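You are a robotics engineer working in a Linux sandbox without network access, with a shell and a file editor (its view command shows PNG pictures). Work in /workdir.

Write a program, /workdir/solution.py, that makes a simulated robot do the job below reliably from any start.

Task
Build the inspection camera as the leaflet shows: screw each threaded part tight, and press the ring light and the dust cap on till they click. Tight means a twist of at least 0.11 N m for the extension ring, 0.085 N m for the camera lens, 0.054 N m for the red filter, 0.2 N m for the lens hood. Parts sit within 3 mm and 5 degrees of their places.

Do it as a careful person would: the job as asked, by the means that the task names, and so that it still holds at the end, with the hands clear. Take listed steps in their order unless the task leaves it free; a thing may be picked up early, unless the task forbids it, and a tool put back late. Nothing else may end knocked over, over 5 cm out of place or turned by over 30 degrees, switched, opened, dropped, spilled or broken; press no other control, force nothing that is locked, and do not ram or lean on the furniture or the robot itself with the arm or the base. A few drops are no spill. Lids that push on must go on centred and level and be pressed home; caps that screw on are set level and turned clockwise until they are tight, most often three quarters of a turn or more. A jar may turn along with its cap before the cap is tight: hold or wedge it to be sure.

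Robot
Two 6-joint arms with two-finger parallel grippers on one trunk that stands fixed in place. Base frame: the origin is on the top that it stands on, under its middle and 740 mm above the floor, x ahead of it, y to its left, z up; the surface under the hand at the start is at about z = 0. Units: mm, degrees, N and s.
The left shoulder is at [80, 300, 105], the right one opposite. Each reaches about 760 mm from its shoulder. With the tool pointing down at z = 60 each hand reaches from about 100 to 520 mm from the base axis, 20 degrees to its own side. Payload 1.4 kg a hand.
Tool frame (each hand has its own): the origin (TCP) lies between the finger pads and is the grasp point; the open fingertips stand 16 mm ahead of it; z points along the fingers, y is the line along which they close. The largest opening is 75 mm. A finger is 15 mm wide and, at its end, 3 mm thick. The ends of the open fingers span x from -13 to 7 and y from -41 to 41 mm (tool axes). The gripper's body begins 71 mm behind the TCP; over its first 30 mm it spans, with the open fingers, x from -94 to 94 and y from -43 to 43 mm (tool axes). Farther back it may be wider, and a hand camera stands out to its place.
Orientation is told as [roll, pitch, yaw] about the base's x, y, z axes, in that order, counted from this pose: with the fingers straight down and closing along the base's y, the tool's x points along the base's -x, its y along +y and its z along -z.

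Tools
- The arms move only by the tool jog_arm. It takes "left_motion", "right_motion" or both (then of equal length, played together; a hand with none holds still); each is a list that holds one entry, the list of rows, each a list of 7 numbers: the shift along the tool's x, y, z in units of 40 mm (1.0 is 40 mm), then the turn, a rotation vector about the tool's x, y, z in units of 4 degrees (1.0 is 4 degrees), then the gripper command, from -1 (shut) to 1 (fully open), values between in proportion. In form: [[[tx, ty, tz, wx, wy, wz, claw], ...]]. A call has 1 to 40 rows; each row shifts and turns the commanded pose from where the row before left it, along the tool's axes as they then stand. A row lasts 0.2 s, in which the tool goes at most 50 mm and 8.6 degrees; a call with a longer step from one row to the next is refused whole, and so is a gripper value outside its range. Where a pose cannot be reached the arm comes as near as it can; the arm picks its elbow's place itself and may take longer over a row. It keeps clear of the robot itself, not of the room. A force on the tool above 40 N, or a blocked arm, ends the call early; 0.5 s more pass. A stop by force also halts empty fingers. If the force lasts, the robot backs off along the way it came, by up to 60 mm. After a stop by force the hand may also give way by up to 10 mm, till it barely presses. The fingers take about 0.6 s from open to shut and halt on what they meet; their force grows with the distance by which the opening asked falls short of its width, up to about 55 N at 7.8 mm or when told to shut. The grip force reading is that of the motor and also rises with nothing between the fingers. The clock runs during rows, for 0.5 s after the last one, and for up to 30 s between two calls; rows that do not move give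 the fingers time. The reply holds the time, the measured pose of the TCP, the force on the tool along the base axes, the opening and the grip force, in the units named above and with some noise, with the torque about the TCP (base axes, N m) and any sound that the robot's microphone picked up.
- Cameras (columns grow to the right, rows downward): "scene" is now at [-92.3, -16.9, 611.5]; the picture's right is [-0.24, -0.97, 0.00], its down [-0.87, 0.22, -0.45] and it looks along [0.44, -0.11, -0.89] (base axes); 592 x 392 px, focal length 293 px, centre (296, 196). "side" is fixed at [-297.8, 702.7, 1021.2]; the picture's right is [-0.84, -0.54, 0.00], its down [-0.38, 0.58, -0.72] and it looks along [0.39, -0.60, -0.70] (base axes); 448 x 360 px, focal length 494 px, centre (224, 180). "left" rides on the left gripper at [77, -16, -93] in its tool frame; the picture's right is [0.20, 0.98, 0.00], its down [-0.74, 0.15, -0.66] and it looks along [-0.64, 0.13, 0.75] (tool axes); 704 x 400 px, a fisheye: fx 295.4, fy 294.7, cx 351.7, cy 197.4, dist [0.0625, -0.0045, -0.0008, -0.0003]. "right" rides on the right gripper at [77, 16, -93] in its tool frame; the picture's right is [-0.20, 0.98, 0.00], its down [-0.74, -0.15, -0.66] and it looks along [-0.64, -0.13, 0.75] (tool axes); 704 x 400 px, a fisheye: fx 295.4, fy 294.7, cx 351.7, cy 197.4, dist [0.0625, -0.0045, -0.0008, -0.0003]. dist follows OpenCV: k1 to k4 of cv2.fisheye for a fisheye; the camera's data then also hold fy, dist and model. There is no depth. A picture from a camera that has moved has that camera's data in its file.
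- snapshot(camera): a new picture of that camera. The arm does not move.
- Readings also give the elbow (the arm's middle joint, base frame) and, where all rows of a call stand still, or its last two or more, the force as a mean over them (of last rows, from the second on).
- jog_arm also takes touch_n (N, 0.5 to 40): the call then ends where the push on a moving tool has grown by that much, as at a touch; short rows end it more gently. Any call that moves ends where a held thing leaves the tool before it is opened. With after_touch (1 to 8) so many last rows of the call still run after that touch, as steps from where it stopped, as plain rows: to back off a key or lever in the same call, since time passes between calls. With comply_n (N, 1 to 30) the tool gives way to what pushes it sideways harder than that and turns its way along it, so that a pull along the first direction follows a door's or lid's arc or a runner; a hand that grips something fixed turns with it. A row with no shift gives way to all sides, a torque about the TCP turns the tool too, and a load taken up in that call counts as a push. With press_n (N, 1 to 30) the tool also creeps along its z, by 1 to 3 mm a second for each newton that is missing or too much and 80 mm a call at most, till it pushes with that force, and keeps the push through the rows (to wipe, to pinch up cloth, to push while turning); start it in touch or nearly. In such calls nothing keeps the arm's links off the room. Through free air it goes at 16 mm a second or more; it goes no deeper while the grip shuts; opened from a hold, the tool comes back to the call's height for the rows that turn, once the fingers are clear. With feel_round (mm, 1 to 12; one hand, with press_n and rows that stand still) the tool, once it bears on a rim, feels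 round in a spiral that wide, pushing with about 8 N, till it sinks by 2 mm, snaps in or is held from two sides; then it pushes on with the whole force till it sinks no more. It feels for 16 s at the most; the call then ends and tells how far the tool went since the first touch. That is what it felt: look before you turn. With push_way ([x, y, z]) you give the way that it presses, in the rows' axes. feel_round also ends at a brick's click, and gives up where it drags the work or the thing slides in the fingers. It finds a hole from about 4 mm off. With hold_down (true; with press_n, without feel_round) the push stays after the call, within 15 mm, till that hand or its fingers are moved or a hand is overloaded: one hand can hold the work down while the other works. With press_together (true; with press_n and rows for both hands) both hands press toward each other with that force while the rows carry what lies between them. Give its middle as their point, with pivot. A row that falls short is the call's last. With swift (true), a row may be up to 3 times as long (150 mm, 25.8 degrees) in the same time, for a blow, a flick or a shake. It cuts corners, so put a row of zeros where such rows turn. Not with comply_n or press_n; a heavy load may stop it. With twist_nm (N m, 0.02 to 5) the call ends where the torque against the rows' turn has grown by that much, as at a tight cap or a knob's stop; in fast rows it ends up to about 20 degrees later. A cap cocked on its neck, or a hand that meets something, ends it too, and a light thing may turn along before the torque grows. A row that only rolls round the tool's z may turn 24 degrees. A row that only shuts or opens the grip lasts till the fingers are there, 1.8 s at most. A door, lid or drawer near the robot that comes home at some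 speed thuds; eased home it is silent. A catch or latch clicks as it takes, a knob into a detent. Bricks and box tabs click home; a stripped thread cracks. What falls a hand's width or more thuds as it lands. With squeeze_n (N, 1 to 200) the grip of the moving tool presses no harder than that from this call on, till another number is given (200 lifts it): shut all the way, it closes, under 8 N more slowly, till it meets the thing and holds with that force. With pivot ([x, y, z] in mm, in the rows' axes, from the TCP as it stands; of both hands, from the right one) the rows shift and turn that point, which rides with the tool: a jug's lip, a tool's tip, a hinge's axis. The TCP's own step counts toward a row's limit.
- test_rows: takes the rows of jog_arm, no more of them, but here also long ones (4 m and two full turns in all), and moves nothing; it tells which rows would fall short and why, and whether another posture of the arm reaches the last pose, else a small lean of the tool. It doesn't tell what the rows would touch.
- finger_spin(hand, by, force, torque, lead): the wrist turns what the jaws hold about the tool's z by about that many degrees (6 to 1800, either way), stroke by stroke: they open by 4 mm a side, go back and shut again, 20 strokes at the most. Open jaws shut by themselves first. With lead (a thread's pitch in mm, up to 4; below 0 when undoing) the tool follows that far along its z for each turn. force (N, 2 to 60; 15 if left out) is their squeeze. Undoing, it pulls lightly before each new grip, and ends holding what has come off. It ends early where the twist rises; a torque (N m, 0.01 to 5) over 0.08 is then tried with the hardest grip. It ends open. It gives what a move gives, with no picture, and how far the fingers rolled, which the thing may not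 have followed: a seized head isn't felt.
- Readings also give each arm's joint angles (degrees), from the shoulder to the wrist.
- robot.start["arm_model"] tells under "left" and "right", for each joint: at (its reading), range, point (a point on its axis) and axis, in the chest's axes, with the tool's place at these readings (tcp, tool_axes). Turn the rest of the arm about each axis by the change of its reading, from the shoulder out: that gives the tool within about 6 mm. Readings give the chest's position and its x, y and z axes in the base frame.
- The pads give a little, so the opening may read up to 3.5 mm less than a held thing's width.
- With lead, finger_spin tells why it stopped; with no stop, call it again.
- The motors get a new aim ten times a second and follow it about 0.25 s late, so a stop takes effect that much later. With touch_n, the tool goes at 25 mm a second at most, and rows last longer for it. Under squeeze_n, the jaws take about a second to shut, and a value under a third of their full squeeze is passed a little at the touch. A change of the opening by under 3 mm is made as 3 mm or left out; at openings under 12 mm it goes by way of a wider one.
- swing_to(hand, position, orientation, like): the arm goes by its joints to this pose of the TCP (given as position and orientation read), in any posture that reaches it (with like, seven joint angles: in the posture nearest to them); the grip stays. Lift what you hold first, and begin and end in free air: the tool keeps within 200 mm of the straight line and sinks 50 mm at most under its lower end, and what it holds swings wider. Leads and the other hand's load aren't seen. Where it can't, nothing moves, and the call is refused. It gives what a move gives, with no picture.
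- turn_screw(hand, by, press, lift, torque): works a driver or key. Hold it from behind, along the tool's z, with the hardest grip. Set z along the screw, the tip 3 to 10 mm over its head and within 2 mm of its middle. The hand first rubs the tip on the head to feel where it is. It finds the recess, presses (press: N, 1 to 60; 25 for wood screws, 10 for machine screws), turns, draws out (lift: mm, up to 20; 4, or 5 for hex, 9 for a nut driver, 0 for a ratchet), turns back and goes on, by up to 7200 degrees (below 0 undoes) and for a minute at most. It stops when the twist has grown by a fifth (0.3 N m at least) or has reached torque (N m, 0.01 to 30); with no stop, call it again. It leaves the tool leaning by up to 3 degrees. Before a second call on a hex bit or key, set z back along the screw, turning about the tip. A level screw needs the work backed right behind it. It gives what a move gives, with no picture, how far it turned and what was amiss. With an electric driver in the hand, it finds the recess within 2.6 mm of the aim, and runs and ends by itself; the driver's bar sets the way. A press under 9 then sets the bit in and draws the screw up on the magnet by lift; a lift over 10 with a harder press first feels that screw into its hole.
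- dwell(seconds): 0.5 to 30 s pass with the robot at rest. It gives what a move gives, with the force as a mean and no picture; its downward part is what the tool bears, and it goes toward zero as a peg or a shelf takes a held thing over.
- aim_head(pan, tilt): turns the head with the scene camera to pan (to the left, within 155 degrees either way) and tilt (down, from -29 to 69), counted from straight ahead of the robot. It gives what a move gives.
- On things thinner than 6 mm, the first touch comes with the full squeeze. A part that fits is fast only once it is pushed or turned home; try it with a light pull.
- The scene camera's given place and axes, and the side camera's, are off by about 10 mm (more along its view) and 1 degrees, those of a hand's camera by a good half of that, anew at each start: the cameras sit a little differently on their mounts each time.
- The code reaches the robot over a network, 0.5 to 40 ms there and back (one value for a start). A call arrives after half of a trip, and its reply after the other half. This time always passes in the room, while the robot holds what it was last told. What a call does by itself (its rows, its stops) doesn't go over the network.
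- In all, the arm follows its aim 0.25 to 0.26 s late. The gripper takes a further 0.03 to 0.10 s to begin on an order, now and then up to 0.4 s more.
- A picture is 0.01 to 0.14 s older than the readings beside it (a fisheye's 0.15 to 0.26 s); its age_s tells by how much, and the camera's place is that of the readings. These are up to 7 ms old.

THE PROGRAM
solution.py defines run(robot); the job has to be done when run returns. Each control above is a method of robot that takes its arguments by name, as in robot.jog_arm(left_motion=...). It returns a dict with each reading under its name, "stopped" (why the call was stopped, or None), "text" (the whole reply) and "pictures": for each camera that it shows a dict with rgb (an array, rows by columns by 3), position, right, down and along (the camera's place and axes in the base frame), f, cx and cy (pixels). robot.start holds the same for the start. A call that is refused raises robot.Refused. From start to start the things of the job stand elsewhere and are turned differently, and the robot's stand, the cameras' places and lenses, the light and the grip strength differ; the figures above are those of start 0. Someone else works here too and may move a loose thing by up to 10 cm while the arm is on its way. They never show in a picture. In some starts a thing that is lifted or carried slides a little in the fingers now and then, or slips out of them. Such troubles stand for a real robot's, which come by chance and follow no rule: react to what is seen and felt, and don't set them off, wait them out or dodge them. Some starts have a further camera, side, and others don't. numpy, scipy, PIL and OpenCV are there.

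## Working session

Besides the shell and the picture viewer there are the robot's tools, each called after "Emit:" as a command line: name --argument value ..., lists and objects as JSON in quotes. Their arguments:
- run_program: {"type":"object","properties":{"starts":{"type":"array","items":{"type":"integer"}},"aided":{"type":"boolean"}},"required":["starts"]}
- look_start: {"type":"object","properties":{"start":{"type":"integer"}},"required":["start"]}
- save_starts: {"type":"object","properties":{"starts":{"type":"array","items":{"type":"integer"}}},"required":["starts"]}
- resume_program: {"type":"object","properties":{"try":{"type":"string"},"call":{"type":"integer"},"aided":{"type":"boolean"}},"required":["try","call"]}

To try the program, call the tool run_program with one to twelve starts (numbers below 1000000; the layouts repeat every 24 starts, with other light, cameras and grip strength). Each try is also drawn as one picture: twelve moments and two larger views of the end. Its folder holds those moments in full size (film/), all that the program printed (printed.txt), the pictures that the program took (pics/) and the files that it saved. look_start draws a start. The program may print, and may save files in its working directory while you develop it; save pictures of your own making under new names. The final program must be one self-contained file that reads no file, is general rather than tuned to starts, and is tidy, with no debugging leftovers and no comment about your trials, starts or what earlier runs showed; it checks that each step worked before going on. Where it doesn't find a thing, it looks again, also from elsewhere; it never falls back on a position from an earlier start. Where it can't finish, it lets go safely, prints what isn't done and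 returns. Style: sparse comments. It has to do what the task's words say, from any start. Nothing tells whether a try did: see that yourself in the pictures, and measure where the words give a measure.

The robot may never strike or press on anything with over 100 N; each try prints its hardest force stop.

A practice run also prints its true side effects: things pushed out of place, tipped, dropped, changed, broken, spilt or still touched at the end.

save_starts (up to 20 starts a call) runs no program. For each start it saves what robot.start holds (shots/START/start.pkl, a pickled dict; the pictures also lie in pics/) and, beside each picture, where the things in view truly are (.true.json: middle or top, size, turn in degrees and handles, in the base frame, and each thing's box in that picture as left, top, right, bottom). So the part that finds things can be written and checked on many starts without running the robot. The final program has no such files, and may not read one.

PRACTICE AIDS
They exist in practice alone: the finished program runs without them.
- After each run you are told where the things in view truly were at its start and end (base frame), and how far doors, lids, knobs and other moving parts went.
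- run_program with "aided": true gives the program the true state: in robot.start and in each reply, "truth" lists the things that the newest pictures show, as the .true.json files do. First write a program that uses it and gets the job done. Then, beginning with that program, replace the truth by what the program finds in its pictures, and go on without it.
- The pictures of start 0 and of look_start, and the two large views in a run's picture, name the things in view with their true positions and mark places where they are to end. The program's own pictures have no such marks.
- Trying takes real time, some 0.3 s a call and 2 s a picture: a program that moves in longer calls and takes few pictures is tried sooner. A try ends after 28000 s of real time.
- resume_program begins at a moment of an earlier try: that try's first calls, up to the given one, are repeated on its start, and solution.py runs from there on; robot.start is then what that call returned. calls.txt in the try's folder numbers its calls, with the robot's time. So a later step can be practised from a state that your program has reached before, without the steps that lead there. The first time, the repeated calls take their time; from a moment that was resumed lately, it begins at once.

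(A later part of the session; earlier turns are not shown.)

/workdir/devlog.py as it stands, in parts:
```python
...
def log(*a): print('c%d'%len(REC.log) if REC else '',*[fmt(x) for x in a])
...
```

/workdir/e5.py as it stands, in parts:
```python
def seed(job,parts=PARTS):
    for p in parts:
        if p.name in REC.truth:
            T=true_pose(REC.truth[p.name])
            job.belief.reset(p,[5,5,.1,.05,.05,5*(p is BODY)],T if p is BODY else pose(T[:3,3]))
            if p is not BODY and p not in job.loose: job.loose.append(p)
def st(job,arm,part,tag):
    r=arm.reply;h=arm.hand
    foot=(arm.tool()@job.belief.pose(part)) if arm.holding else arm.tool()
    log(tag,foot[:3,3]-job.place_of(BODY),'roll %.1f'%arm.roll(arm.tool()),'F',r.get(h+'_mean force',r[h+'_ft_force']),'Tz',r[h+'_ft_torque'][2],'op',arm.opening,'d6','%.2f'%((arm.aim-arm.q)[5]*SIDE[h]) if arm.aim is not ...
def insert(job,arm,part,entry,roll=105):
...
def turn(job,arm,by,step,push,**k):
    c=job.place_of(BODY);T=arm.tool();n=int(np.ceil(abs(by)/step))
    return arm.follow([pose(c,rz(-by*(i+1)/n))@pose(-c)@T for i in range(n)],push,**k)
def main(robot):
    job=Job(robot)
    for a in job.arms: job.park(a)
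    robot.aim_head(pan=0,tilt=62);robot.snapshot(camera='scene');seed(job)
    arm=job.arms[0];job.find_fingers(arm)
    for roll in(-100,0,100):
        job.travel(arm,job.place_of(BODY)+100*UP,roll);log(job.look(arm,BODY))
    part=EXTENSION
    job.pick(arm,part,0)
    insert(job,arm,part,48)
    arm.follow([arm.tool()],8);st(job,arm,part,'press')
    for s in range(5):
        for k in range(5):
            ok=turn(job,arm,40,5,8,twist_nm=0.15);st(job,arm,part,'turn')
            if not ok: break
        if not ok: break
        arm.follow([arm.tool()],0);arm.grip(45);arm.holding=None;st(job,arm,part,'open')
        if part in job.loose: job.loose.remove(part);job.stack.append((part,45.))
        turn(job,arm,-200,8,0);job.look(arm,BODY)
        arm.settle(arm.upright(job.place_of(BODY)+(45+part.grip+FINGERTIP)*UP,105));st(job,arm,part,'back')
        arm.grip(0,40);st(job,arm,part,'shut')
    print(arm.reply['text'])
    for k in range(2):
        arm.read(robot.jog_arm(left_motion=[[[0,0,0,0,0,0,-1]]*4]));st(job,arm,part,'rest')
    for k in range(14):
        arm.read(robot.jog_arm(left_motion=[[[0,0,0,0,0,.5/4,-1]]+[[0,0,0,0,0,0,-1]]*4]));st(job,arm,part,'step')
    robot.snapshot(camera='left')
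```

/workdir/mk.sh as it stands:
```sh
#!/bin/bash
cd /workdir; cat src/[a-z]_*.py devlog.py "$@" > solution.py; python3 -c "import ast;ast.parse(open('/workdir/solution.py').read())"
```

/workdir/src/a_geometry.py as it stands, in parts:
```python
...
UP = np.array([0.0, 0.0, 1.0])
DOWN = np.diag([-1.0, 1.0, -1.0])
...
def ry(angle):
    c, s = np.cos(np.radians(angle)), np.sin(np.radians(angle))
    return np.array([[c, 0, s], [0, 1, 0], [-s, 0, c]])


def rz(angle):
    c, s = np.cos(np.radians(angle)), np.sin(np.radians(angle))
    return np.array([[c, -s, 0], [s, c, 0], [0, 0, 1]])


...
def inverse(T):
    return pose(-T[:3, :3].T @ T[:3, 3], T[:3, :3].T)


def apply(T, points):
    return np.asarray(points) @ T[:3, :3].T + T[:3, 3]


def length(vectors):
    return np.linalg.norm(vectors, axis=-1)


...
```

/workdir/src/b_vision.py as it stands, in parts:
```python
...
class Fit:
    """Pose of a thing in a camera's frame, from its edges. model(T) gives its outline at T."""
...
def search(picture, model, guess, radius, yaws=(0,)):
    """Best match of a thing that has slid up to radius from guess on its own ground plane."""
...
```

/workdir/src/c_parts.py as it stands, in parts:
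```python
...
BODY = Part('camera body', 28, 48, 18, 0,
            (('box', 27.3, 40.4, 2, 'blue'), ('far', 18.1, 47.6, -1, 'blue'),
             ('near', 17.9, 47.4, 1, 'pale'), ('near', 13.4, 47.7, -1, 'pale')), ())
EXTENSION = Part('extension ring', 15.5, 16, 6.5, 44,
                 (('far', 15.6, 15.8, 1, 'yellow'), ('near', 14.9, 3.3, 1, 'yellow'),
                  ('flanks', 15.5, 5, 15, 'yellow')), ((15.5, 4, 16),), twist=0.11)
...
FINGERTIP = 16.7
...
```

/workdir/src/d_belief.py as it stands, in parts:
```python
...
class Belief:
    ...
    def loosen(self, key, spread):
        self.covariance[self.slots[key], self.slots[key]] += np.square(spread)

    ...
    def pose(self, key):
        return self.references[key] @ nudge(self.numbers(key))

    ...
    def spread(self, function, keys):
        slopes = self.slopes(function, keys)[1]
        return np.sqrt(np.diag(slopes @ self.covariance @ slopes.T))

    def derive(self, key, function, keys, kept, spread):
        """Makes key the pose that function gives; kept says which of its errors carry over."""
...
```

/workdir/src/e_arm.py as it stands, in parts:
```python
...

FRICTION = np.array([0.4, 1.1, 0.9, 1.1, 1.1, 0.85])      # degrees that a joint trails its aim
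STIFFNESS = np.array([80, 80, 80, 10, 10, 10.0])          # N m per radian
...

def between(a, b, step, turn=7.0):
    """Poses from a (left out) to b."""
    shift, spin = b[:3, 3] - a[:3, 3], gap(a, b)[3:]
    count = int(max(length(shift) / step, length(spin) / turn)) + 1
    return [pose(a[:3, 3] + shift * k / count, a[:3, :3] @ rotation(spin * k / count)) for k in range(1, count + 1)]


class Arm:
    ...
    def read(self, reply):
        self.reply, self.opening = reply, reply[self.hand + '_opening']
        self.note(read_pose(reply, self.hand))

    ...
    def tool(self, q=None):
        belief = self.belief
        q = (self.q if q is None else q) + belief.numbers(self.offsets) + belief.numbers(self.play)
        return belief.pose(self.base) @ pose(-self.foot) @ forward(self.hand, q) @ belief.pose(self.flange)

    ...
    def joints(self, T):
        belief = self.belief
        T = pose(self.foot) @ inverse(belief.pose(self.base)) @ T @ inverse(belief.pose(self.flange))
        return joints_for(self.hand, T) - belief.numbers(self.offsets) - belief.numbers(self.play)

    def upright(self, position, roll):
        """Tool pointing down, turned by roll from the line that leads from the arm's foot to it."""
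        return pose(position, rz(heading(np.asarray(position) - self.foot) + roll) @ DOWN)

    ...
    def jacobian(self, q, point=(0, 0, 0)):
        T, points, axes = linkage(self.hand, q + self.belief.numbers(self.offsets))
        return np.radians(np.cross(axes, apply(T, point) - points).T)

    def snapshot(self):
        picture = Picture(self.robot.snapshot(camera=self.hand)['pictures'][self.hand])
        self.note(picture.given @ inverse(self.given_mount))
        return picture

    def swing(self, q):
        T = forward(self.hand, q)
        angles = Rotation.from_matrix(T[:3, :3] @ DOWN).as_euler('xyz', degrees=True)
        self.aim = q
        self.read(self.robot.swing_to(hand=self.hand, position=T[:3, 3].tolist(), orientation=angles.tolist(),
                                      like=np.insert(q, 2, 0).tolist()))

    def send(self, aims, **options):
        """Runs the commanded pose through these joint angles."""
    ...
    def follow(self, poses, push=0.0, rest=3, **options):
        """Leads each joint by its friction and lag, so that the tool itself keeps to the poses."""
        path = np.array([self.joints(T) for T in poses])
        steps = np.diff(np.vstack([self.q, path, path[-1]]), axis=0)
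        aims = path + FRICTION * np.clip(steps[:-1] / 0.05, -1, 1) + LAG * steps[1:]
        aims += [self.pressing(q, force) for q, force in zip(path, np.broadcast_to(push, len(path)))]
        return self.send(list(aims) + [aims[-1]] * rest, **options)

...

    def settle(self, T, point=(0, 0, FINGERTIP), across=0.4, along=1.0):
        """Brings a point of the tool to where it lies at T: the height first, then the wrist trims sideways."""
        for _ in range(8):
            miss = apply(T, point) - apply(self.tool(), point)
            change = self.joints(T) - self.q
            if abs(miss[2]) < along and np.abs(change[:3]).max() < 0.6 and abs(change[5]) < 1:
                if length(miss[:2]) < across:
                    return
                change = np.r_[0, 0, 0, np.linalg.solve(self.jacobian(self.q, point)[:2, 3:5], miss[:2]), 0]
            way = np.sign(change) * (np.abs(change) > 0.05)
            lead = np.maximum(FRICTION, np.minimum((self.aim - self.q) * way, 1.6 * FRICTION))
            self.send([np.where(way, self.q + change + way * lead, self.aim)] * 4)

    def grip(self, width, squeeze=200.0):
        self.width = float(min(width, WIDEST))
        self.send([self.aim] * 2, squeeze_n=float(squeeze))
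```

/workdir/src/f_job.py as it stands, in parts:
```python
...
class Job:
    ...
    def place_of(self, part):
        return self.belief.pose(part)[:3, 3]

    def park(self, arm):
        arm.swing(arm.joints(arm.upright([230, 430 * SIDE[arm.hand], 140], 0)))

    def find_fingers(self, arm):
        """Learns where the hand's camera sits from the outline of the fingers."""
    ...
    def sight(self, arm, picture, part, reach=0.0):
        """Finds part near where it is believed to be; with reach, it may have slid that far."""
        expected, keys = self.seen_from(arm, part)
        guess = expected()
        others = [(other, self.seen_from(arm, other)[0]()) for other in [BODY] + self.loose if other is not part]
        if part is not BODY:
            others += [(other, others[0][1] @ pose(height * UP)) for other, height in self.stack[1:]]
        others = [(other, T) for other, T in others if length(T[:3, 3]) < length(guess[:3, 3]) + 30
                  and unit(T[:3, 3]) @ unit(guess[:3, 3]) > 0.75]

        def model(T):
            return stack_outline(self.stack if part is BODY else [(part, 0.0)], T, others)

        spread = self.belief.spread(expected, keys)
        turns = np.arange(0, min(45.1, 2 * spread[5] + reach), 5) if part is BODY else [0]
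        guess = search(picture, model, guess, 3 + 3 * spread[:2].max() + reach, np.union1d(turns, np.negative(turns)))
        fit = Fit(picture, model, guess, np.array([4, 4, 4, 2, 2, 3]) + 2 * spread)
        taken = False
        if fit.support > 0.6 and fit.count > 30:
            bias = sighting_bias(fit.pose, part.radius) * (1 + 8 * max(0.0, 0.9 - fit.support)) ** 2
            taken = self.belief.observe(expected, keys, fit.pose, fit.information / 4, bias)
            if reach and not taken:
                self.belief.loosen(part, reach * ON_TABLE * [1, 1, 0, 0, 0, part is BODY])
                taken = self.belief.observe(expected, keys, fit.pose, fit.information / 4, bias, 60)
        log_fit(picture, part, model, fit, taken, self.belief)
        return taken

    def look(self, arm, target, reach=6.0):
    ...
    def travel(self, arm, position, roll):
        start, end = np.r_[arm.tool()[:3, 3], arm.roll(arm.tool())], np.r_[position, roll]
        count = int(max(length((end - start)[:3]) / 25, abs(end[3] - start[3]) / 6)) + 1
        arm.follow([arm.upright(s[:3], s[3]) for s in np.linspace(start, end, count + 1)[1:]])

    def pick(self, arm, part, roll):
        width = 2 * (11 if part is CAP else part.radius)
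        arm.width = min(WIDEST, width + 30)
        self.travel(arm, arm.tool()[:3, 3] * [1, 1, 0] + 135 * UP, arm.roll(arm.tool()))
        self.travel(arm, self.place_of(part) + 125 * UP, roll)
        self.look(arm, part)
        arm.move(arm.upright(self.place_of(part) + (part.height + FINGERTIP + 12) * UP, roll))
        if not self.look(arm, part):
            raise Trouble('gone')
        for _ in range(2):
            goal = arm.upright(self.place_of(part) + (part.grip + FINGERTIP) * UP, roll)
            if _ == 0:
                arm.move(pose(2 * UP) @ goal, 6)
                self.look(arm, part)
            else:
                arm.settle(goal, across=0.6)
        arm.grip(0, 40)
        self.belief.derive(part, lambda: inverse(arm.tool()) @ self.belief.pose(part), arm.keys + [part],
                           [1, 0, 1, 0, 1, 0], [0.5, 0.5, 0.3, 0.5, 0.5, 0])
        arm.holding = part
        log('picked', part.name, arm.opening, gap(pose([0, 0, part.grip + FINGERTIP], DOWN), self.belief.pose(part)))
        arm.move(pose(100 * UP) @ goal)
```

```bash
cd /workdir && python3 - <<'EOF'
s=open('src/e_arm.py').read()
a=s.index("    def settle(");b=s.index("    def grip(")
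s=s[:a]+'''    def settle(self, T, point=(0, 0, FINGERTIP), across=0.6, along=1.0):
        """Brings a point of the tool to where it lies at T: the height first, then the wrist trims sideways."""
        for _ in range(7):
            miss = apply(T, point) - apply(self.tool(), point)
            change = self.joints(T) - self.q
            if abs(miss[2]) < along and np.abs(change[:3]).max() < 0.7 and abs(change[5]) < 2:
                if length(miss[:2]) < across:
                    return
                change = np.r_[0, 0, 0, np.linalg.solve(self.jacobian(self.q, point)[:2, 3:5], miss[:2]), 0]
            way = np.sign(change) * (np.abs(change) > 0.08)
            aim = self.q + change + friction(way)
            kick = 0.5 * FRICTION * way * (np.abs(change) < 0.6)
            self.send([aim + kick] + [aim] * 3 + [self.q + change + friction(0.5 * way)])

'''+s[b:]
s=s.replace("FRICTION = np.array([0.4, 1.1, 0.9, 1.1, 1.1, 0.85])      # degrees that a joint trails its aim",
"FRICTION = np.array([0.33, 1.15, 0.85, 1.0, 1.03, 0.95])  # degrees that a joint trails its aim\nSAG = np.array([0, 0.15, 0.15, 0, 0, 0])")
s=s.replace("FRICTION * np.clip(steps[:-1] / 0.05, -1, 1)","friction(np.clip(steps[:-1] / 0.05, -1, 1))")
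s=s.replace("def between(","def friction(way):\n    return FRICTION * way - SAG\n\n\ndef between(")
open('src/e_arm.py','w').write(s)
s=open('src/f_job.py').read()
s=s.replace('''        guess = search(picture, model, guess, 3 + 3 * spread[:2].max() + reach, np.union1d(turns, np.negative(turns)))
        fit = Fit(picture, model, guess, np.array([4, 4, 4, 2, 2, 3]) + 2 * spread)
''','''        leeway = np.array([3, 3, 3, 2, 2, 3]) + 2 * spread
        fit = Fit(picture, model, guess, leeway, (4, 3, 2, 2))
        if fit.support < 0.9:
            radius = 3 + 3 * spread[:2].max() + reach
            moved = Fit(picture, model, search(picture, model, guess, radius, np.union1d(turns, np.negative(turns))), leeway)
            if moved.support > fit.support + 0.05:
                fit = moved
''')
s=s.replace('''        self.belief.derive(part, lambda: inverse(arm.tool()) @ self.belief.pose(part), arm.keys + [part],
                           [1, 0, 1, 0, 1, 0], [0.5, 0.5, 0.3, 0.5, 0.5, 0])
''','''
        def in_hand():
            T = inverse(arm.tool()) @ self.belief.pose(part)
            return pose(T[:3, 3] * [1, 0, 1], ry(np.degrees(-T[0, 2])) @ DOWN)

        self.belief.derive(part, in_hand, arm.keys + [part], [1, 0, 1, 0, 1, 0], [0.5, 0.25, 0.3, 0.3, 0.5, 0])
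''')
open('src/f_job.py','w').write(s)
s=open('e5.py').read()
s=s[:s.index('def main')]
open('e5lib.py','w').write(s)
EOF
cat > e7.py <<'EOF'
def raw(robot,arm,rows,**k): arm.read(robot.jog_arm(**{arm.hand+'_motion':[rows]},**k))
def main(robot):
    job=Job(robot)
    for a in job.arms: job.park(a)
    robot.aim_head(pan=0,tilt=62);robot.snapshot(camera='scene');seed(job)
    arm=job.arms[0];job.find_fingers(arm)
    for roll in(-100,0,100):
        job.travel(arm,job.place_of(BODY)+100*UP,roll);job.look(arm,BODY)
    part=EXTENSION
    job.pick(arm,part,0)
    insert(job,arm,part,48)
    arm.follow([arm.tool()],8);st(job,arm,part,'press')
    for s in range(8):
        arm.follow([arm.tool()],8,rest=1)
        ok=turn(job,arm,200,5.6,8,twist_nm=0.1);st(job,arm,part,'turn')
        if not ok: break
        arm.follow([arm.tool()],0);arm.grip(45);arm.holding=None
        if part in job.loose: job.loose.remove(part);job.stack.append((part,45.))
        turn(job,arm,-200,8,0);job.belief.loosen(BODY,[1,1,0,0,0,3]);job.look(arm,BODY)
        arm.settle(arm.upright(job.place_of(BODY)+(45+part.grip+FINGERTIP)*UP,105),across=1);st(job,arm,part,'back')
        arm.grip(0,200)
    for k in range(2):
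        raw(robot,arm,[[0,0,0,0,0,0,-1]]*4);st(job,arm,part,'rest')
    q=arm.q.copy();arm.swing(q);st(job,arm,part,'swing');log(arm.q-q)
    for push in(4,8,16,28):
        arm.follow([arm.tool()],push);st(job,arm,part,'press %d'%push)
        T=arm.tool();c=job.place_of(BODY)
        for k in range(1,9):
            ok=arm.follow([pose(c,rz(-k*(.5+push/30)))@pose(-c)@T],push);st(job,arm,part,'step')
            if not ok: return
    robot.snapshot(camera='left')
EOF
./mk.sh e5lib.py e7.py
```

```text
(no output)
```

Emit:
run_program --starts '[1,25]' --aided true

```text
start 1: the program ran to its end; ended at 269 s after 138 calls; force stops 0; side effects: cam ring is still touched; picture: runs/010_start1/film.png
truly, at the start (base frame, mm): camera body middle [252.0, 6.0, 24.0], turned -109.0 degrees; diffuser ring middle [368.0, -150.0, 6.0], turned 34.0 degrees; extension ring middle [173.0, 75.0, 8.0], turned -133.0 degrees; camera lens middle [377.0, -34.0, 19.0], turned 10.0 degrees; red filter middle [260.0, 250.0, 6.0], turned -70.0 degrees; ring light middle [256.0, 96.0, 29.0], turned -53.0 degrees; lens hood middle [256.0, -167.0, 11.0], turned -143.0 degrees; dust cap middle [388.0, 105.0, 10.0], turned -41.0 degrees; leaflet middle [564.0, -11.0, 133.0], turned -88.0 degrees
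truly, at the end (base frame, mm): camera body middle [250.0, 7.0, 24.0], turned -119.0 degrees; diffuser ring middle [368.0, -150.0, 6.0], turned 34.0 degrees; extension ring middle [246.0, 9.0, 52.0], turned -32.0 degrees; camera lens middle [377.0, -34.0, 19.0], turned 10.0 degrees; red filter middle [260.0, 250.0, 6.0], turned -70.0 degrees; ring light middle [256.0, 96.0, 29.0], turned -53.0 degrees; lens hood middle [256.0, -167.0, 11.0], turned -143.0 degrees; dust cap middle [388.0, 105.0, 10.0], turned -41.0 degrees; leaflet middle [564.0, -11.0, 133.0], turned -88.0 degrees
.60 d6 -0.16 ring [246 9 44] y-21 t0 | body [245.99 9.04 0] y-117 t0
c121 step [2.83 1.61 66.50] roll 24.0 F [-1.48, 2.33, 15.31] Tz 0.13 op 29.60 d6 -1.65 ring [246 9 44] y-21 t0 | body [245.99 9.04 0] y-117 t0
c122 step [2.84 1.61 66.46] roll 23.3 F [-1.87, 2.44, 15.37] Tz 0.22 op 29.60 d6 -1.95 ring [246 9 44] y-21 t0 | body [245.99 9.04 0] y-117 t0
c123 step [3.15 1.64 67.05] roll 22.5 F [1.0, -1.46, 15.67] Tz 0.20 op 29.60 d6 -2.25 ring [246 9 44] y-22 t0 | body [245.99 9.04 0] y-117 t0
c124 step [2.74 1.30 66.50] roll 21.3 F [-1.24, 2.31, 14.78] Tz 0.19 op 29.60 d6 -2.01 ring [246 9 44] y-23 t0 | body [245.99 9.04 0] y-117 t0
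c125 step [3.19 1.66 67.11] roll 20.3 F [1.06, -1.49, 15.54] Tz 0.17 op 29.60 d6 -2.17 ring [246 9 44] y-24 t0 | body [246.03 9.11 0] y-118 t0
c126 step [2.70 1.60 66.21] roll 19.4 F [-0.75, 1.94, 15.99] Tz 0.27 op 29.60 d6 -2.17 ring [246 9 44] y-25 t0 | body [246.03 9.11 0] y-118 t0
c127 step [3.14 1.92 66.21] roll 18.2 F [-1.51, 2.21, 15.34] Tz 0.21 op 29.60 d6 -2.11 ring [246 9 44] y-26 t0 | body [246.03 9.11 0] y-118 t0
c128 step [2.85 1.45 67.16] roll 17.5 F [1.53, -0.18, 14.63] Tz 0.18 op 29.60 d6 -2.34 ring [246 9 44] y-27 t0 | body [246.03 9.11 0] y-118 t0
c129 press 28 [3.13 2.45 65.02] roll 17.6 F [0.48, -0.09, 25.13] Tz -0.01 op 29.60 d6 -0.16 ring [246 9 44] y-27 t0 | body [246.03 9.11 0] y-118 t0
c130 step [2.86 1.96 63.75] roll 17.3 F [-0.74, 2.13, 27.18] Tz 0.12 op 29.60 d6 -1.94 ring [246 9 44] y-27 t0 | body [246.03 9.11 0] y-118 t0
c131 step [3.52 1.87 65.73] roll 16.2 F [-0.09, -0.08, 22.98] Tz 0.19 op 29.60 d6 -2.27 ring [246 9 44] y-28 t0 | body [246.03 9.11 0] y-118 t0
c132 step [3.21 1.94 63.52] roll 14.8 F [-0.42, 1.7, 27.02] Tz 0.25 op 29.60 d6 -2.34 ring [246 9 44] y-29 t0 | body [246.03 9.11 0] y-118 t0
c133 step [3.61 1.88 65.61] roll 13.3 F [0.08, 0.51, 24.87] Tz 0.22 op 29.60 d6 -2.29 ring [246 9 44] y-30 t0 | body [246.03 9.11 0] y-118 t0
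c134 step [3.06 1.41 64.28] roll 11.9 F [-0.99, 1.99, 27.12] Tz 0.19 op 29.60 d6 -2.26 ring [246 9 44] y-32 t0 | body [246.03 9.11 0] y-118 t0
c135 step [2.55 2.93 64.21] roll 11.2 F [0.61, -0.44, 25.51] Tz 0.33 op 29.60 d6 -2.93 ring [246 9 44] y-32 t0 | body [246.03 9.11 0] y-118 t0
c136 step [3.05 1.44 63.83] roll 10.3 F [-0.77, 1.77, 27.02] Tz 0.39 op 29.60 d6 -3.31 ring [246 9 44] y-32 t0 | body [246.03 9.11 0] y-118 t0
c137 step [2.43 3.10 63.69] roll 9.3 F [0.62, -0.5, 26.4] Tz 0.44 op 29.60 d6 -3.74 ring [246 9 44] y-32 t0 | body [246.06 9.18 0] y-119 t0

start 25: the program ran to its end; ended at 269 s after 133 calls; force stops 0; side effects: cam ring is still touched; picture: runs/010_start25/film.png
truly, at the start (base frame, mm): camera body middle [252.0, 6.0, 24.0], turned -109.0 degrees; diffuser ring middle [368.0, -150.0, 6.0], turned 34.0 degrees; extension ring middle [173.0, 75.0, 8.0], turned -133.0 degrees; camera lens middle [377.0, -34.0, 19.0], turned 10.0 degrees; red filter middle [260.0, 250.0, 6.0], turned -70.0 degrees; ring light middle [256.0, 96.0, 29.0], turned -53.0 degrees; lens hood middle [256.0, -167.0, 11.0], turned -143.0 degrees; dust cap middle [388.0, 105.0, 10.0], turned -41.0 degrees; leaflet middle [564.0, -11.0, 133.0], turned -88.0 degrees
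truly, at the end (base frame, mm): camera body middle [260.0, 7.0, 24.0], turned -126.0 degrees; diffuser ring middle [368.0, -150.0, 6.0], turned 34.0 degrees; extension ring middle [257.0, 10.0, 52.0], turned -39.0 degrees; camera lens middle [377.0, -34.0, 19.0], turned 10.0 degrees; red filter middle [260.0, 250.0, 6.0], turned -70.0 degrees; ring light middle [256.0, 96.0, 29.0], turned -53.0 degrees; lens hood middle [256.0, -167.0, 11.0], turned -143.0 degrees; dust cap middle [388.0, 105.0, 10.0], turned -41.0 degrees; leaflet middle [564.0, -11.0, 133.0], turned -88.0 degrees
ring [256 10 44] y-25 t0 | body [256.27 9.52 0] y-124 t0
c116 step [2.92 2.09 65.80] roll 18.5 F [-1.53, 1.91, 14.8] Tz 0.17 op 29.40 d6 -1.68 ring [256 10 44] y-25 t0 | body [256.27 9.52 0] y-124 t0
c117 step [3.06 2.08 66.12] roll 17.7 F [-1.29, 1.1, 12.81] Tz 0.20 op 29.40 d6 -1.91 ring [256 10 44] y-26 t0 | body [256.27 9.52 0] y-124 t0
c118 step [2.87 1.77 65.76] roll 16.6 F [-2.07, 2.04, 15.66] Tz 0.16 op 29.40 d6 -1.75 ring [256 10 44] y-27 t0 | body [256.27 9.52 0] y-124 t0
c119 step [2.99 2.15 66.18] roll 15.8 F [-1.29, 0.76, 12.89] Tz 0.21 op 29.40 d6 -2.07 ring [256 10 44] y-28 t0 | body [256.31 9.58 0] y-125 t0
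c120 step [2.89 1.79 65.82] roll 14.8 F [-2.7, 2.04, 15.33] Tz 0.20 op 29.40 d6 -1.99 ring [256 10 44] y-29 t0 | body [256.31 9.58 0] y-125 t0
c121 step [3.57 1.78 66.84] roll 13.6 F [-1.22, 0.01, 12.37] Tz 0.18 op 29.40 d6 -1.93 ring [256 10 44] y-30 t0 | body [256.31 9.58 0] y-125 t0
c122 step [2.93 1.84 65.64] roll 12.6 F [-1.18, -0.38, 15.7] Tz 0.19 op 29.40 d6 -1.92 ring [256 10 44] y-31 t0 | body [256.31 9.58 0] y-125 t0
c123 step [2.97 2.17 65.79] roll 11.6 F [-1.75, 1.78, 15.06] Tz 0.19 op 29.40 d6 -1.97 ring [256 10 44] y-31 t0 | body [256.31 9.58 0] y-125 t0
c124 press 28 [3.44 2.15 64.81] roll 11.7 F [-0.61, 0.44, 24.12] Tz 0.06 op 29.40 d6 -0.12 ring [256 10 44] y-31 t0 | body [256.31 9.58 0] y-125 t0
c125 step [2.97 1.73 63.89] roll 11.4 F [-1.44, 2.83, 27.46] Tz 0.17 op 29.40 d6 -1.88 ring [256 10 44] y-32 t0 | body [256.31 9.58 0] y-125 t0
c126 step [2.58 2.69 64.21] roll 10.4 F [-0.31, -0.7, 25.62] Tz 0.20 op 29.40 d6 -2.37 ring [256 10 44] y-32 t0 | body [256.31 9.58 0] y-125 t0
c127 step [2.86 1.56 63.71] roll 9.0 F [-1.89, 1.91, 26.97] Tz 0.21 op 29.40 d6 -2.23 ring [256 10 44] y-33 t0 | body [256.31 9.58 0] y-125 t0
c128 step [3.19 1.90 65.01] roll 7.5 F [-0.55, 0.83, 21.85] Tz 0.22 op 29.40 d6 -2.26 ring [256 10 44] y-35 t0 | body [256.31 9.58 0] y-125 t0
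c129 step [3.36 1.80 64.44] roll 6.1 F [-1.71, 2.18, 26.21] Tz 0.22 op 29.40 d6 -2.24 ring [256 10 44] y-36 t0 | body [256.31 9.58 0] y-125 t0
c130 step [2.98 2.68 64.19] roll 4.8 F [0.63, -0.64, 25.18] Tz 0.20 op 29.40 d6 -2.37 ring [256 10 44] y-37 t0 | body [256.31 9.58 0] y-125 t0
c131 step [3.16 1.99 64.21] roll 3.3 F [-1.18, 2.25, 26.48] Tz 0.22 op 29.40 d6 -2.32 ring [257 10 44] y-39 t0 | body [256.31 9.58 0] y-125 t0
c132 step [2.82 2.64 64.25] roll 2.8 F [0.07, -0.62, 25.48] Tz 0.41 op 29.40 d6 -3.18 ring [257 10 44] y-39 t0 | body [256.36 9.65 0] y-126 t0
```

```bash
cd /workdir && cat runs/010_start1/printed.txt | cut -c1-170
```

```text
c6 fingers 0.89 [-0.99 3.18 -1.78 0.01 0.23 0.15]
c8 fingers 0.87 [-1.01 3.32 -1.71 0.07 0.23 0.16]
c25 picked extension ring 29.90 [0.10 0.00 0.61 0.00 -0.00 0.00]
c35 over [0.04 0.41 50.15] roll 104.8 F [-0.1, -1.3, -1.0] Tz -0.01 op 29.90 d6 -0.17 ring [247 7 51] y-22 t0 | body [247.75 7.47 0] y-109 t0
c38 over [-0.37 0.33 50.03] roll 104.8 F [1.0, -0.6, -0.7] Tz -0.05 op 29.90 d6 0.01 ring [247 7 51] y-22 t0 | body [247.75 7.47 0] y-109 t0
c39 seen [-0.87 0.95 49.93] roll 104.7 F [1.0, -0.6, -0.7] Tz -0.05 op 29.90 d6 0.20 ring [247 7 51] y-22 t0 | body [247.75 7.47 0] y-109 t0
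c42 down [-1.02 1.28 45.18] roll 104.8 F [-0.58, 0.56, 3.42] Tz 0.04 op 29.90 d6 -0.05 ring [247 8 47] y-23 t0 | body [246.75 8.47 0] y-109 t0
c43 press [-0.73 1.77 44.74] roll 104.8 F [0.33, -0.91, 7.8] Tz 0.00 op 29.90 d6 -0.03 ring [247 8 46] y-23 t0 | body [246.75 8.47 0] y-109 t0
c45 turn [0.24 -1.00 44.17] roll -94.6 F [2.07, -1.88, 8.32] Tz 0.04 op 29.80 d6 -1.04 ring [247 8 46] y136 t0 | body [246.75 8.47 0] y-109 t0
c53 back [0.02 -0.48 68.05] roll 104.9 F [0.8, -0.3, -0.3] Tz -0.04 op 44.90 d6 0.01 ring [247 8 46] y136 t0 | body [246.75 8.47 0] y-109 t0
c56 turn [0.10 -0.83 66.69] roll -95.0 F [1.19, -2.58, 9.07] Tz 0.04 op 30.10 d6 -0.91 ring [246 8 46] y-64 t1 | body [245.77 8.54 0] y-110 t0
c63 back [-0.08 -0.79 67.73] roll 104.6 F [0.8, -1.2, 0.9] Tz 0.01 op 45.10 d6 -0.02 ring [246 8 46] y-64 t0 | body [245.77 8.54 0] y-110 t0
c66 turn [0.81 -1.12 67.13] roll -94.9 F [1.01, -2.51, 8.63] Tz 0.08 op 29.80 d6 -1.23 ring [245 8 45] y97 t1 | body [245.77 8.54 0] y-110 t1
c76 back [-0.69 -0.47 68.34] roll 104.8 F [0.5, -1.0, 0.4] Tz 0.01 op 44.70 d6 -0.08 ring [245 8 45] y97 t0 | body [244.77 8.54 0] y-110 t0
c79 turn [-0.75 -1.86 67.58] roll -95.0 F [1.06, -2.59, 9.34] Tz 0.08 op 29.60 d6 -1.01 ring [244 9 45] y-104 t0 | body [244.80 8.61 0] y-111 t0
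c86 back [-0.46 -0.56 68.01] roll 105.0 F [0.1, 0.0, 1.3] Tz -0.01 op 44.50 d6 -0.01 ring [244 9 45] y-103 t0 | body [244.80 8.61 0] y-111 t0
c89 turn [-1.51 -1.79 67.57] roll -94.6 F [1.31, -2.34, 9.34] Tz 0.07 op 30.10 d6 -1.20 ring [243 9 44] y57 t1 | body [243.83 8.69 0] y-112 t1
c95 back [-0.47 -0.63 68.85] roll 105.0 F [0.4, -1.0, -0.7] Tz 0.01 op 45.10 d6 -0.47 ring [243 9 44] y57 t0 | body [243.83 8.69 0] y-112 t0
c98   ! jog_arm stopped in row 14 (left hand): the torque grew by the amount asked; the commanded pose is now the measured one {'stopped in row 14 (left hand)': 'the torq
c98 turn [1.07 1.69 68.19] roll 33.7 F [1.2, -0.6, 1.0] Tz -0.12 op 29.60 d6 None ring [243 9 44] y-14 t0 | body [242.83 8.69 0] y-112 t0
c99 rest [1.10 1.58 68.19] roll 33.8 F [0.3, -0.16, 0.64] Tz -0.11 op 29.60 d6 None ring [243 9 44] y-13 t0 | body [242.83 8.69 0] y-112 t0
c100 rest [1.00 1.58 68.19] roll 33.8 F [0.38, -0.01, 1.02] Tz -0.12 op 29.60 d6 None ring [243 9 44] y-13 t0 | body [242.83 8.69 0] y-112 t0
c101 swing [1.01 1.71 68.28] roll 33.6 F [0.9, -0.8, -0.4] Tz -0.08 op 29.60 d6 0.14 ring [243 9 44] y-13 t0 | body [242.83 8.69 0] y-112 t0
c101 [-0.04 -0.05 0.06 -0.04 -0.09 -0.14]
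c102 press 4 [1.34 2.08 67.98] roll 33.5 F [-0.64, 0.88, 2.13] Tz -0.07 op 29.60 d6 0.02 ring [243 9 44] y-13 t0 | body [242.83 8.69 0] y-112 t0
c103 step [0.34 1.26 67.58] roll 33.3 F [-1.14, 0.64, 2.91] Tz 0.10 op 29.60 d6 -1.24 ring [243 9 44] y-13 t0 | body [242.83 8.69 0] y-112 t0
c104 step [0.88 1.91 67.58] roll 33.1 F [-2.07, 0.61, 2.38] Tz 0.13 op 29.60 d6 -1.71 ring [243 9 44] y-14 t0 | body [242.83 8.69 0] y-112 t0
c105 step [-0.37 1.00 67.67] roll 32.7 F [-1.55, 1.21, 1.43] Tz 0.11 op 29.60 d6 -1.89 ring [243 9 44] y-14 t0 | body [243.86 8.76 0] y-113 t0
c106 step [1.81 2.40 67.62] roll 31.1 F [-2.32, 1.72, 2.3] Tz 0.01 op 29.60 d6 -1.01 ring [244 9 44] y-15 t0 | body [243.89 8.83 0] y-114 t0
c107 step [0.73 1.23 67.77] roll 30.8 F [0.53, -0.21, 2.84] Tz 0.09 op 29.60 d6 -1.31 ring [244 9 44] y-16 t0 | body [244.89 8.83 0] y-114 t0
c108 step [1.34 2.25 67.68] roll 30.0 F [-0.83, 0.51, 0.4] Tz 0.04 op 29.60 d6 -1.15 ring [245 9 44] y-16 t0 | body [244.92 9.90 0] y-115 t0
c109 step [1.04 1.83 67.89] roll 29.8 F [-1.5, 2.8, 2.98] Tz 0.11 op 29.60 d6 -1.52 ring [245 9 44] y-16 t0 | body [244.92 9.90 0] y-115 t0
c110 step [1.83 1.83 67.90] roll 29.0 F [-0.69, 1.35, 2.74] Tz 0.06 op 29.60 d6 -1.49 ring [245 9 44] y-17 t0 | body [244.96 9.97 0] y-116 t0
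c111 press 8 [1.90 1.71 67.89] roll 29.1 F [0.1, 0.95, 5.98] Tz -0.08 op 29.60 d6 -0.06 ring [245 9 44] y-17 t0 | body [244.96 8.97 0] y-116 t0
c112 step [1.82 1.50 67.39] roll 28.9 F [-1.25, 2.61, 6.39] Tz 0.10 op 29.60 d6 -1.39 ring [245 9 44] y-17 t0 | body [244.96 8.97 0] y-116 t0
c113 step [2.05 1.62 68.21] roll 28.3 F [-0.5, 0.48, 3.39] Tz 0.13 op 29.60 d6 -1.66 ring [245 9 44] y-17 t0 | body [244.96 8.97 0] y-116 t0
c114 step [1.76 1.21 67.59] roll 28.0 F [-1.45, 2.51, 6.52] Tz 0.18 op 29.60 d6 -1.93 ring [245 9 44] y-18 t0 | body [244.96 8.97 0] y-116 t0
c115 step [2.25 2.01 68.00] roll 27.1 F [-0.84, 1.41, 5.13] Tz 0.21 op 29.60 d6 -1.85 ring [246 9 44] y-18 t0 | body [245.99 9.04 0] y-117 t0
c116 step [2.48 1.84 68.00] roll 26.4 F [0.08, 0.8, 6.32] Tz 0.23 op 29.60 d6 -1.92 ring [246 9 44] y-19 t0 | body [245.99 9.04 0] y-117 t0
c117 step [2.07 1.65 67.71] roll 25.7 F [-1.27, 1.67, 6.72] Tz 0.19 op 29.60 d6 -1.94 ring [246 9 44] y-19 t0 | body [245.99 9.04 0] y-117 t0
c118 step [2.39 2.18 67.65] roll 24.9 F [-1.82, 1.81, 7.32] Tz 0.15 op 29.60 d6 -1.92 ring [246 9 44] y-20 t0 | body [245.99 9.04 0] y-117 t0
c119 step [2.53 2.00 67.70] roll 24.1 F [-1.51, 2.58, 6.93] Tz 0.18 op 29.60 d6 -1.89 ring [246 9 44] y-21 t0 | body [245.99 9.04 0] y-117 t0
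c120 press 16 [3.04 1.71 66.90] roll 24.2 F [-0.3, 0.84, 13.3] Tz -0.02 op 29.60 d6 -0.16 ring [246 9 44] y-21 t0 | body [245.99 9.04 0] y-117 t0
c121 step [2.83 1.61 66.50] roll 24.0 F [-1.48, 2.33, 15.31] Tz 0.13 op 29.60 d6 -1.65 ring [246 9 44] y-21 t0 | body [245.99 9.04 0] y-117 t0
c122 step [2.84 1.61 66.46] roll 23.3 F [-1.87, 2.44, 15.37] Tz 0.22 op 29.60 d6 -1.95 ring [246 9 44] y-21 t0 | body [245.99 9.04 0] y-117 t0
c123 step [3.15 1.64 67.05] roll 22.5 F [1.0, -1.46, 15.67] Tz 0.20 op 29.60 d6 -2.25 ring [246 9 44] y-22 t0 | body [245.99 9.04 0] y-117 t0
c124 step [2.74 1.30 66.50] roll 21.3 F [-1.24, 2.31, 14.78] Tz 0.19 op 29.60 d6 -2.01 ring [246 9 44] y-23 t0 | body [245.99 9.04 0] y-117 t0
c125 step [3.19 1.66 67.11] roll 20.3 F [1.06, -1.49, 15.54] Tz 0.17 op 29.60 d6 -2.17 ring [246 9 44] y-24 t0 | body [246.03 9.11 0] y-118 t0
c126 step [2.70 1.60 66.21] roll 19.4 F [-0.75, 1.94, 15.99] Tz 0.27 op 29.60 d6 -2.17 ring [246 9 44] y-25 t0 | body [246.03 9.11 0] y-118 t0
c127 step [3.14 1.92 66.21] roll 18.2 F [-1.51, 2.21, 15.34] Tz 0.21 op 29.60 d6 -2.11 ring [246 9 44] y-26 t0 | body [246.03 9.11 0] y-118 t0
c128 step [2.85 1.45 67.16] roll 17.5 F [1.53, -0.18, 14.63] Tz 0.18 op 29.60 d6 -2.34 ring [246 9 44] y-27 t0 | body [246.03 9.11 0] y-118 t0
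c129 press 28 [3.13 2.45 65.02] roll 17.6 F [0.48, -0.09, 25.13] Tz -0.01 op 29.60 d6 -0.16 ring [246 9 44] y-27 t0 | body [246.03 9.11 0] y-118 t0
c130 step [2.86 1.96 63.75] roll 17.3 F [-0.74, 2.13, 27.18] Tz 0.12 op 29.60 d6 -1.94 ring [246 9 44] y-27 t0 | body [246.03 9.11 0] y-118 t0
c131 step [3.52 1.87 65.73] roll 16.2 F [-0.09, -0.08, 22.98] Tz 0.19 op 29.60 d6 -2.27 ring [246 9 44] y-28 t0 | body [246.03 9.11 0] y-118 t0
c132 step [3.21 1.94 63.52] roll 14.8 F [-0.42, 1.7, 27.02] Tz 0.25 op 29.60 d6 -2.34 ring [246 9 44] y-29 t0 | body [246.03 9.11 0] y-118 t0
c133 step [3.61 1.88 65.61] roll 13.3 F [0.08, 0.51, 24.87] Tz 0.22 op 29.60 d6 -2.29 ring [246 9 44] y-30 t0 | body [246.03 9.11 0] y-118 t0
c134 step [3.06 1.41 64.28] roll 11.9 F [-0.99, 1.99, 27.12] Tz 0.19 op 29.60 d6 -2.26 ring [246 9 44] y-32 t0 | body [246.03 9.11 0] y-118 t0
c135 step [2.55 2.93 64.21] roll 11.2 F [0.61, -0.44, 25.51] Tz 0.33 op 29.60 d6 -2.93 ring [246 9 44] y-32 t0 | body [246.03 9.11 0] y-118 t0
c136 step [3.05 1.44 63.83] roll 10.3 F [-0.77, 1.77, 27.02] Tz 0.39 op 29.60 d6 -3.31 ring [246 9 44] y-32 t0 | body [246.03 9.11 0] y-118 t0
c137 step [2.43 3.10 63.69] roll 9.3 F [0.62, -0.5, 26.4] Tz 0.44 op 29.60 d6 -3.74 ring [246 9 44] y-32 t0 | body [246.06 9.18 0] y-119 t0
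```

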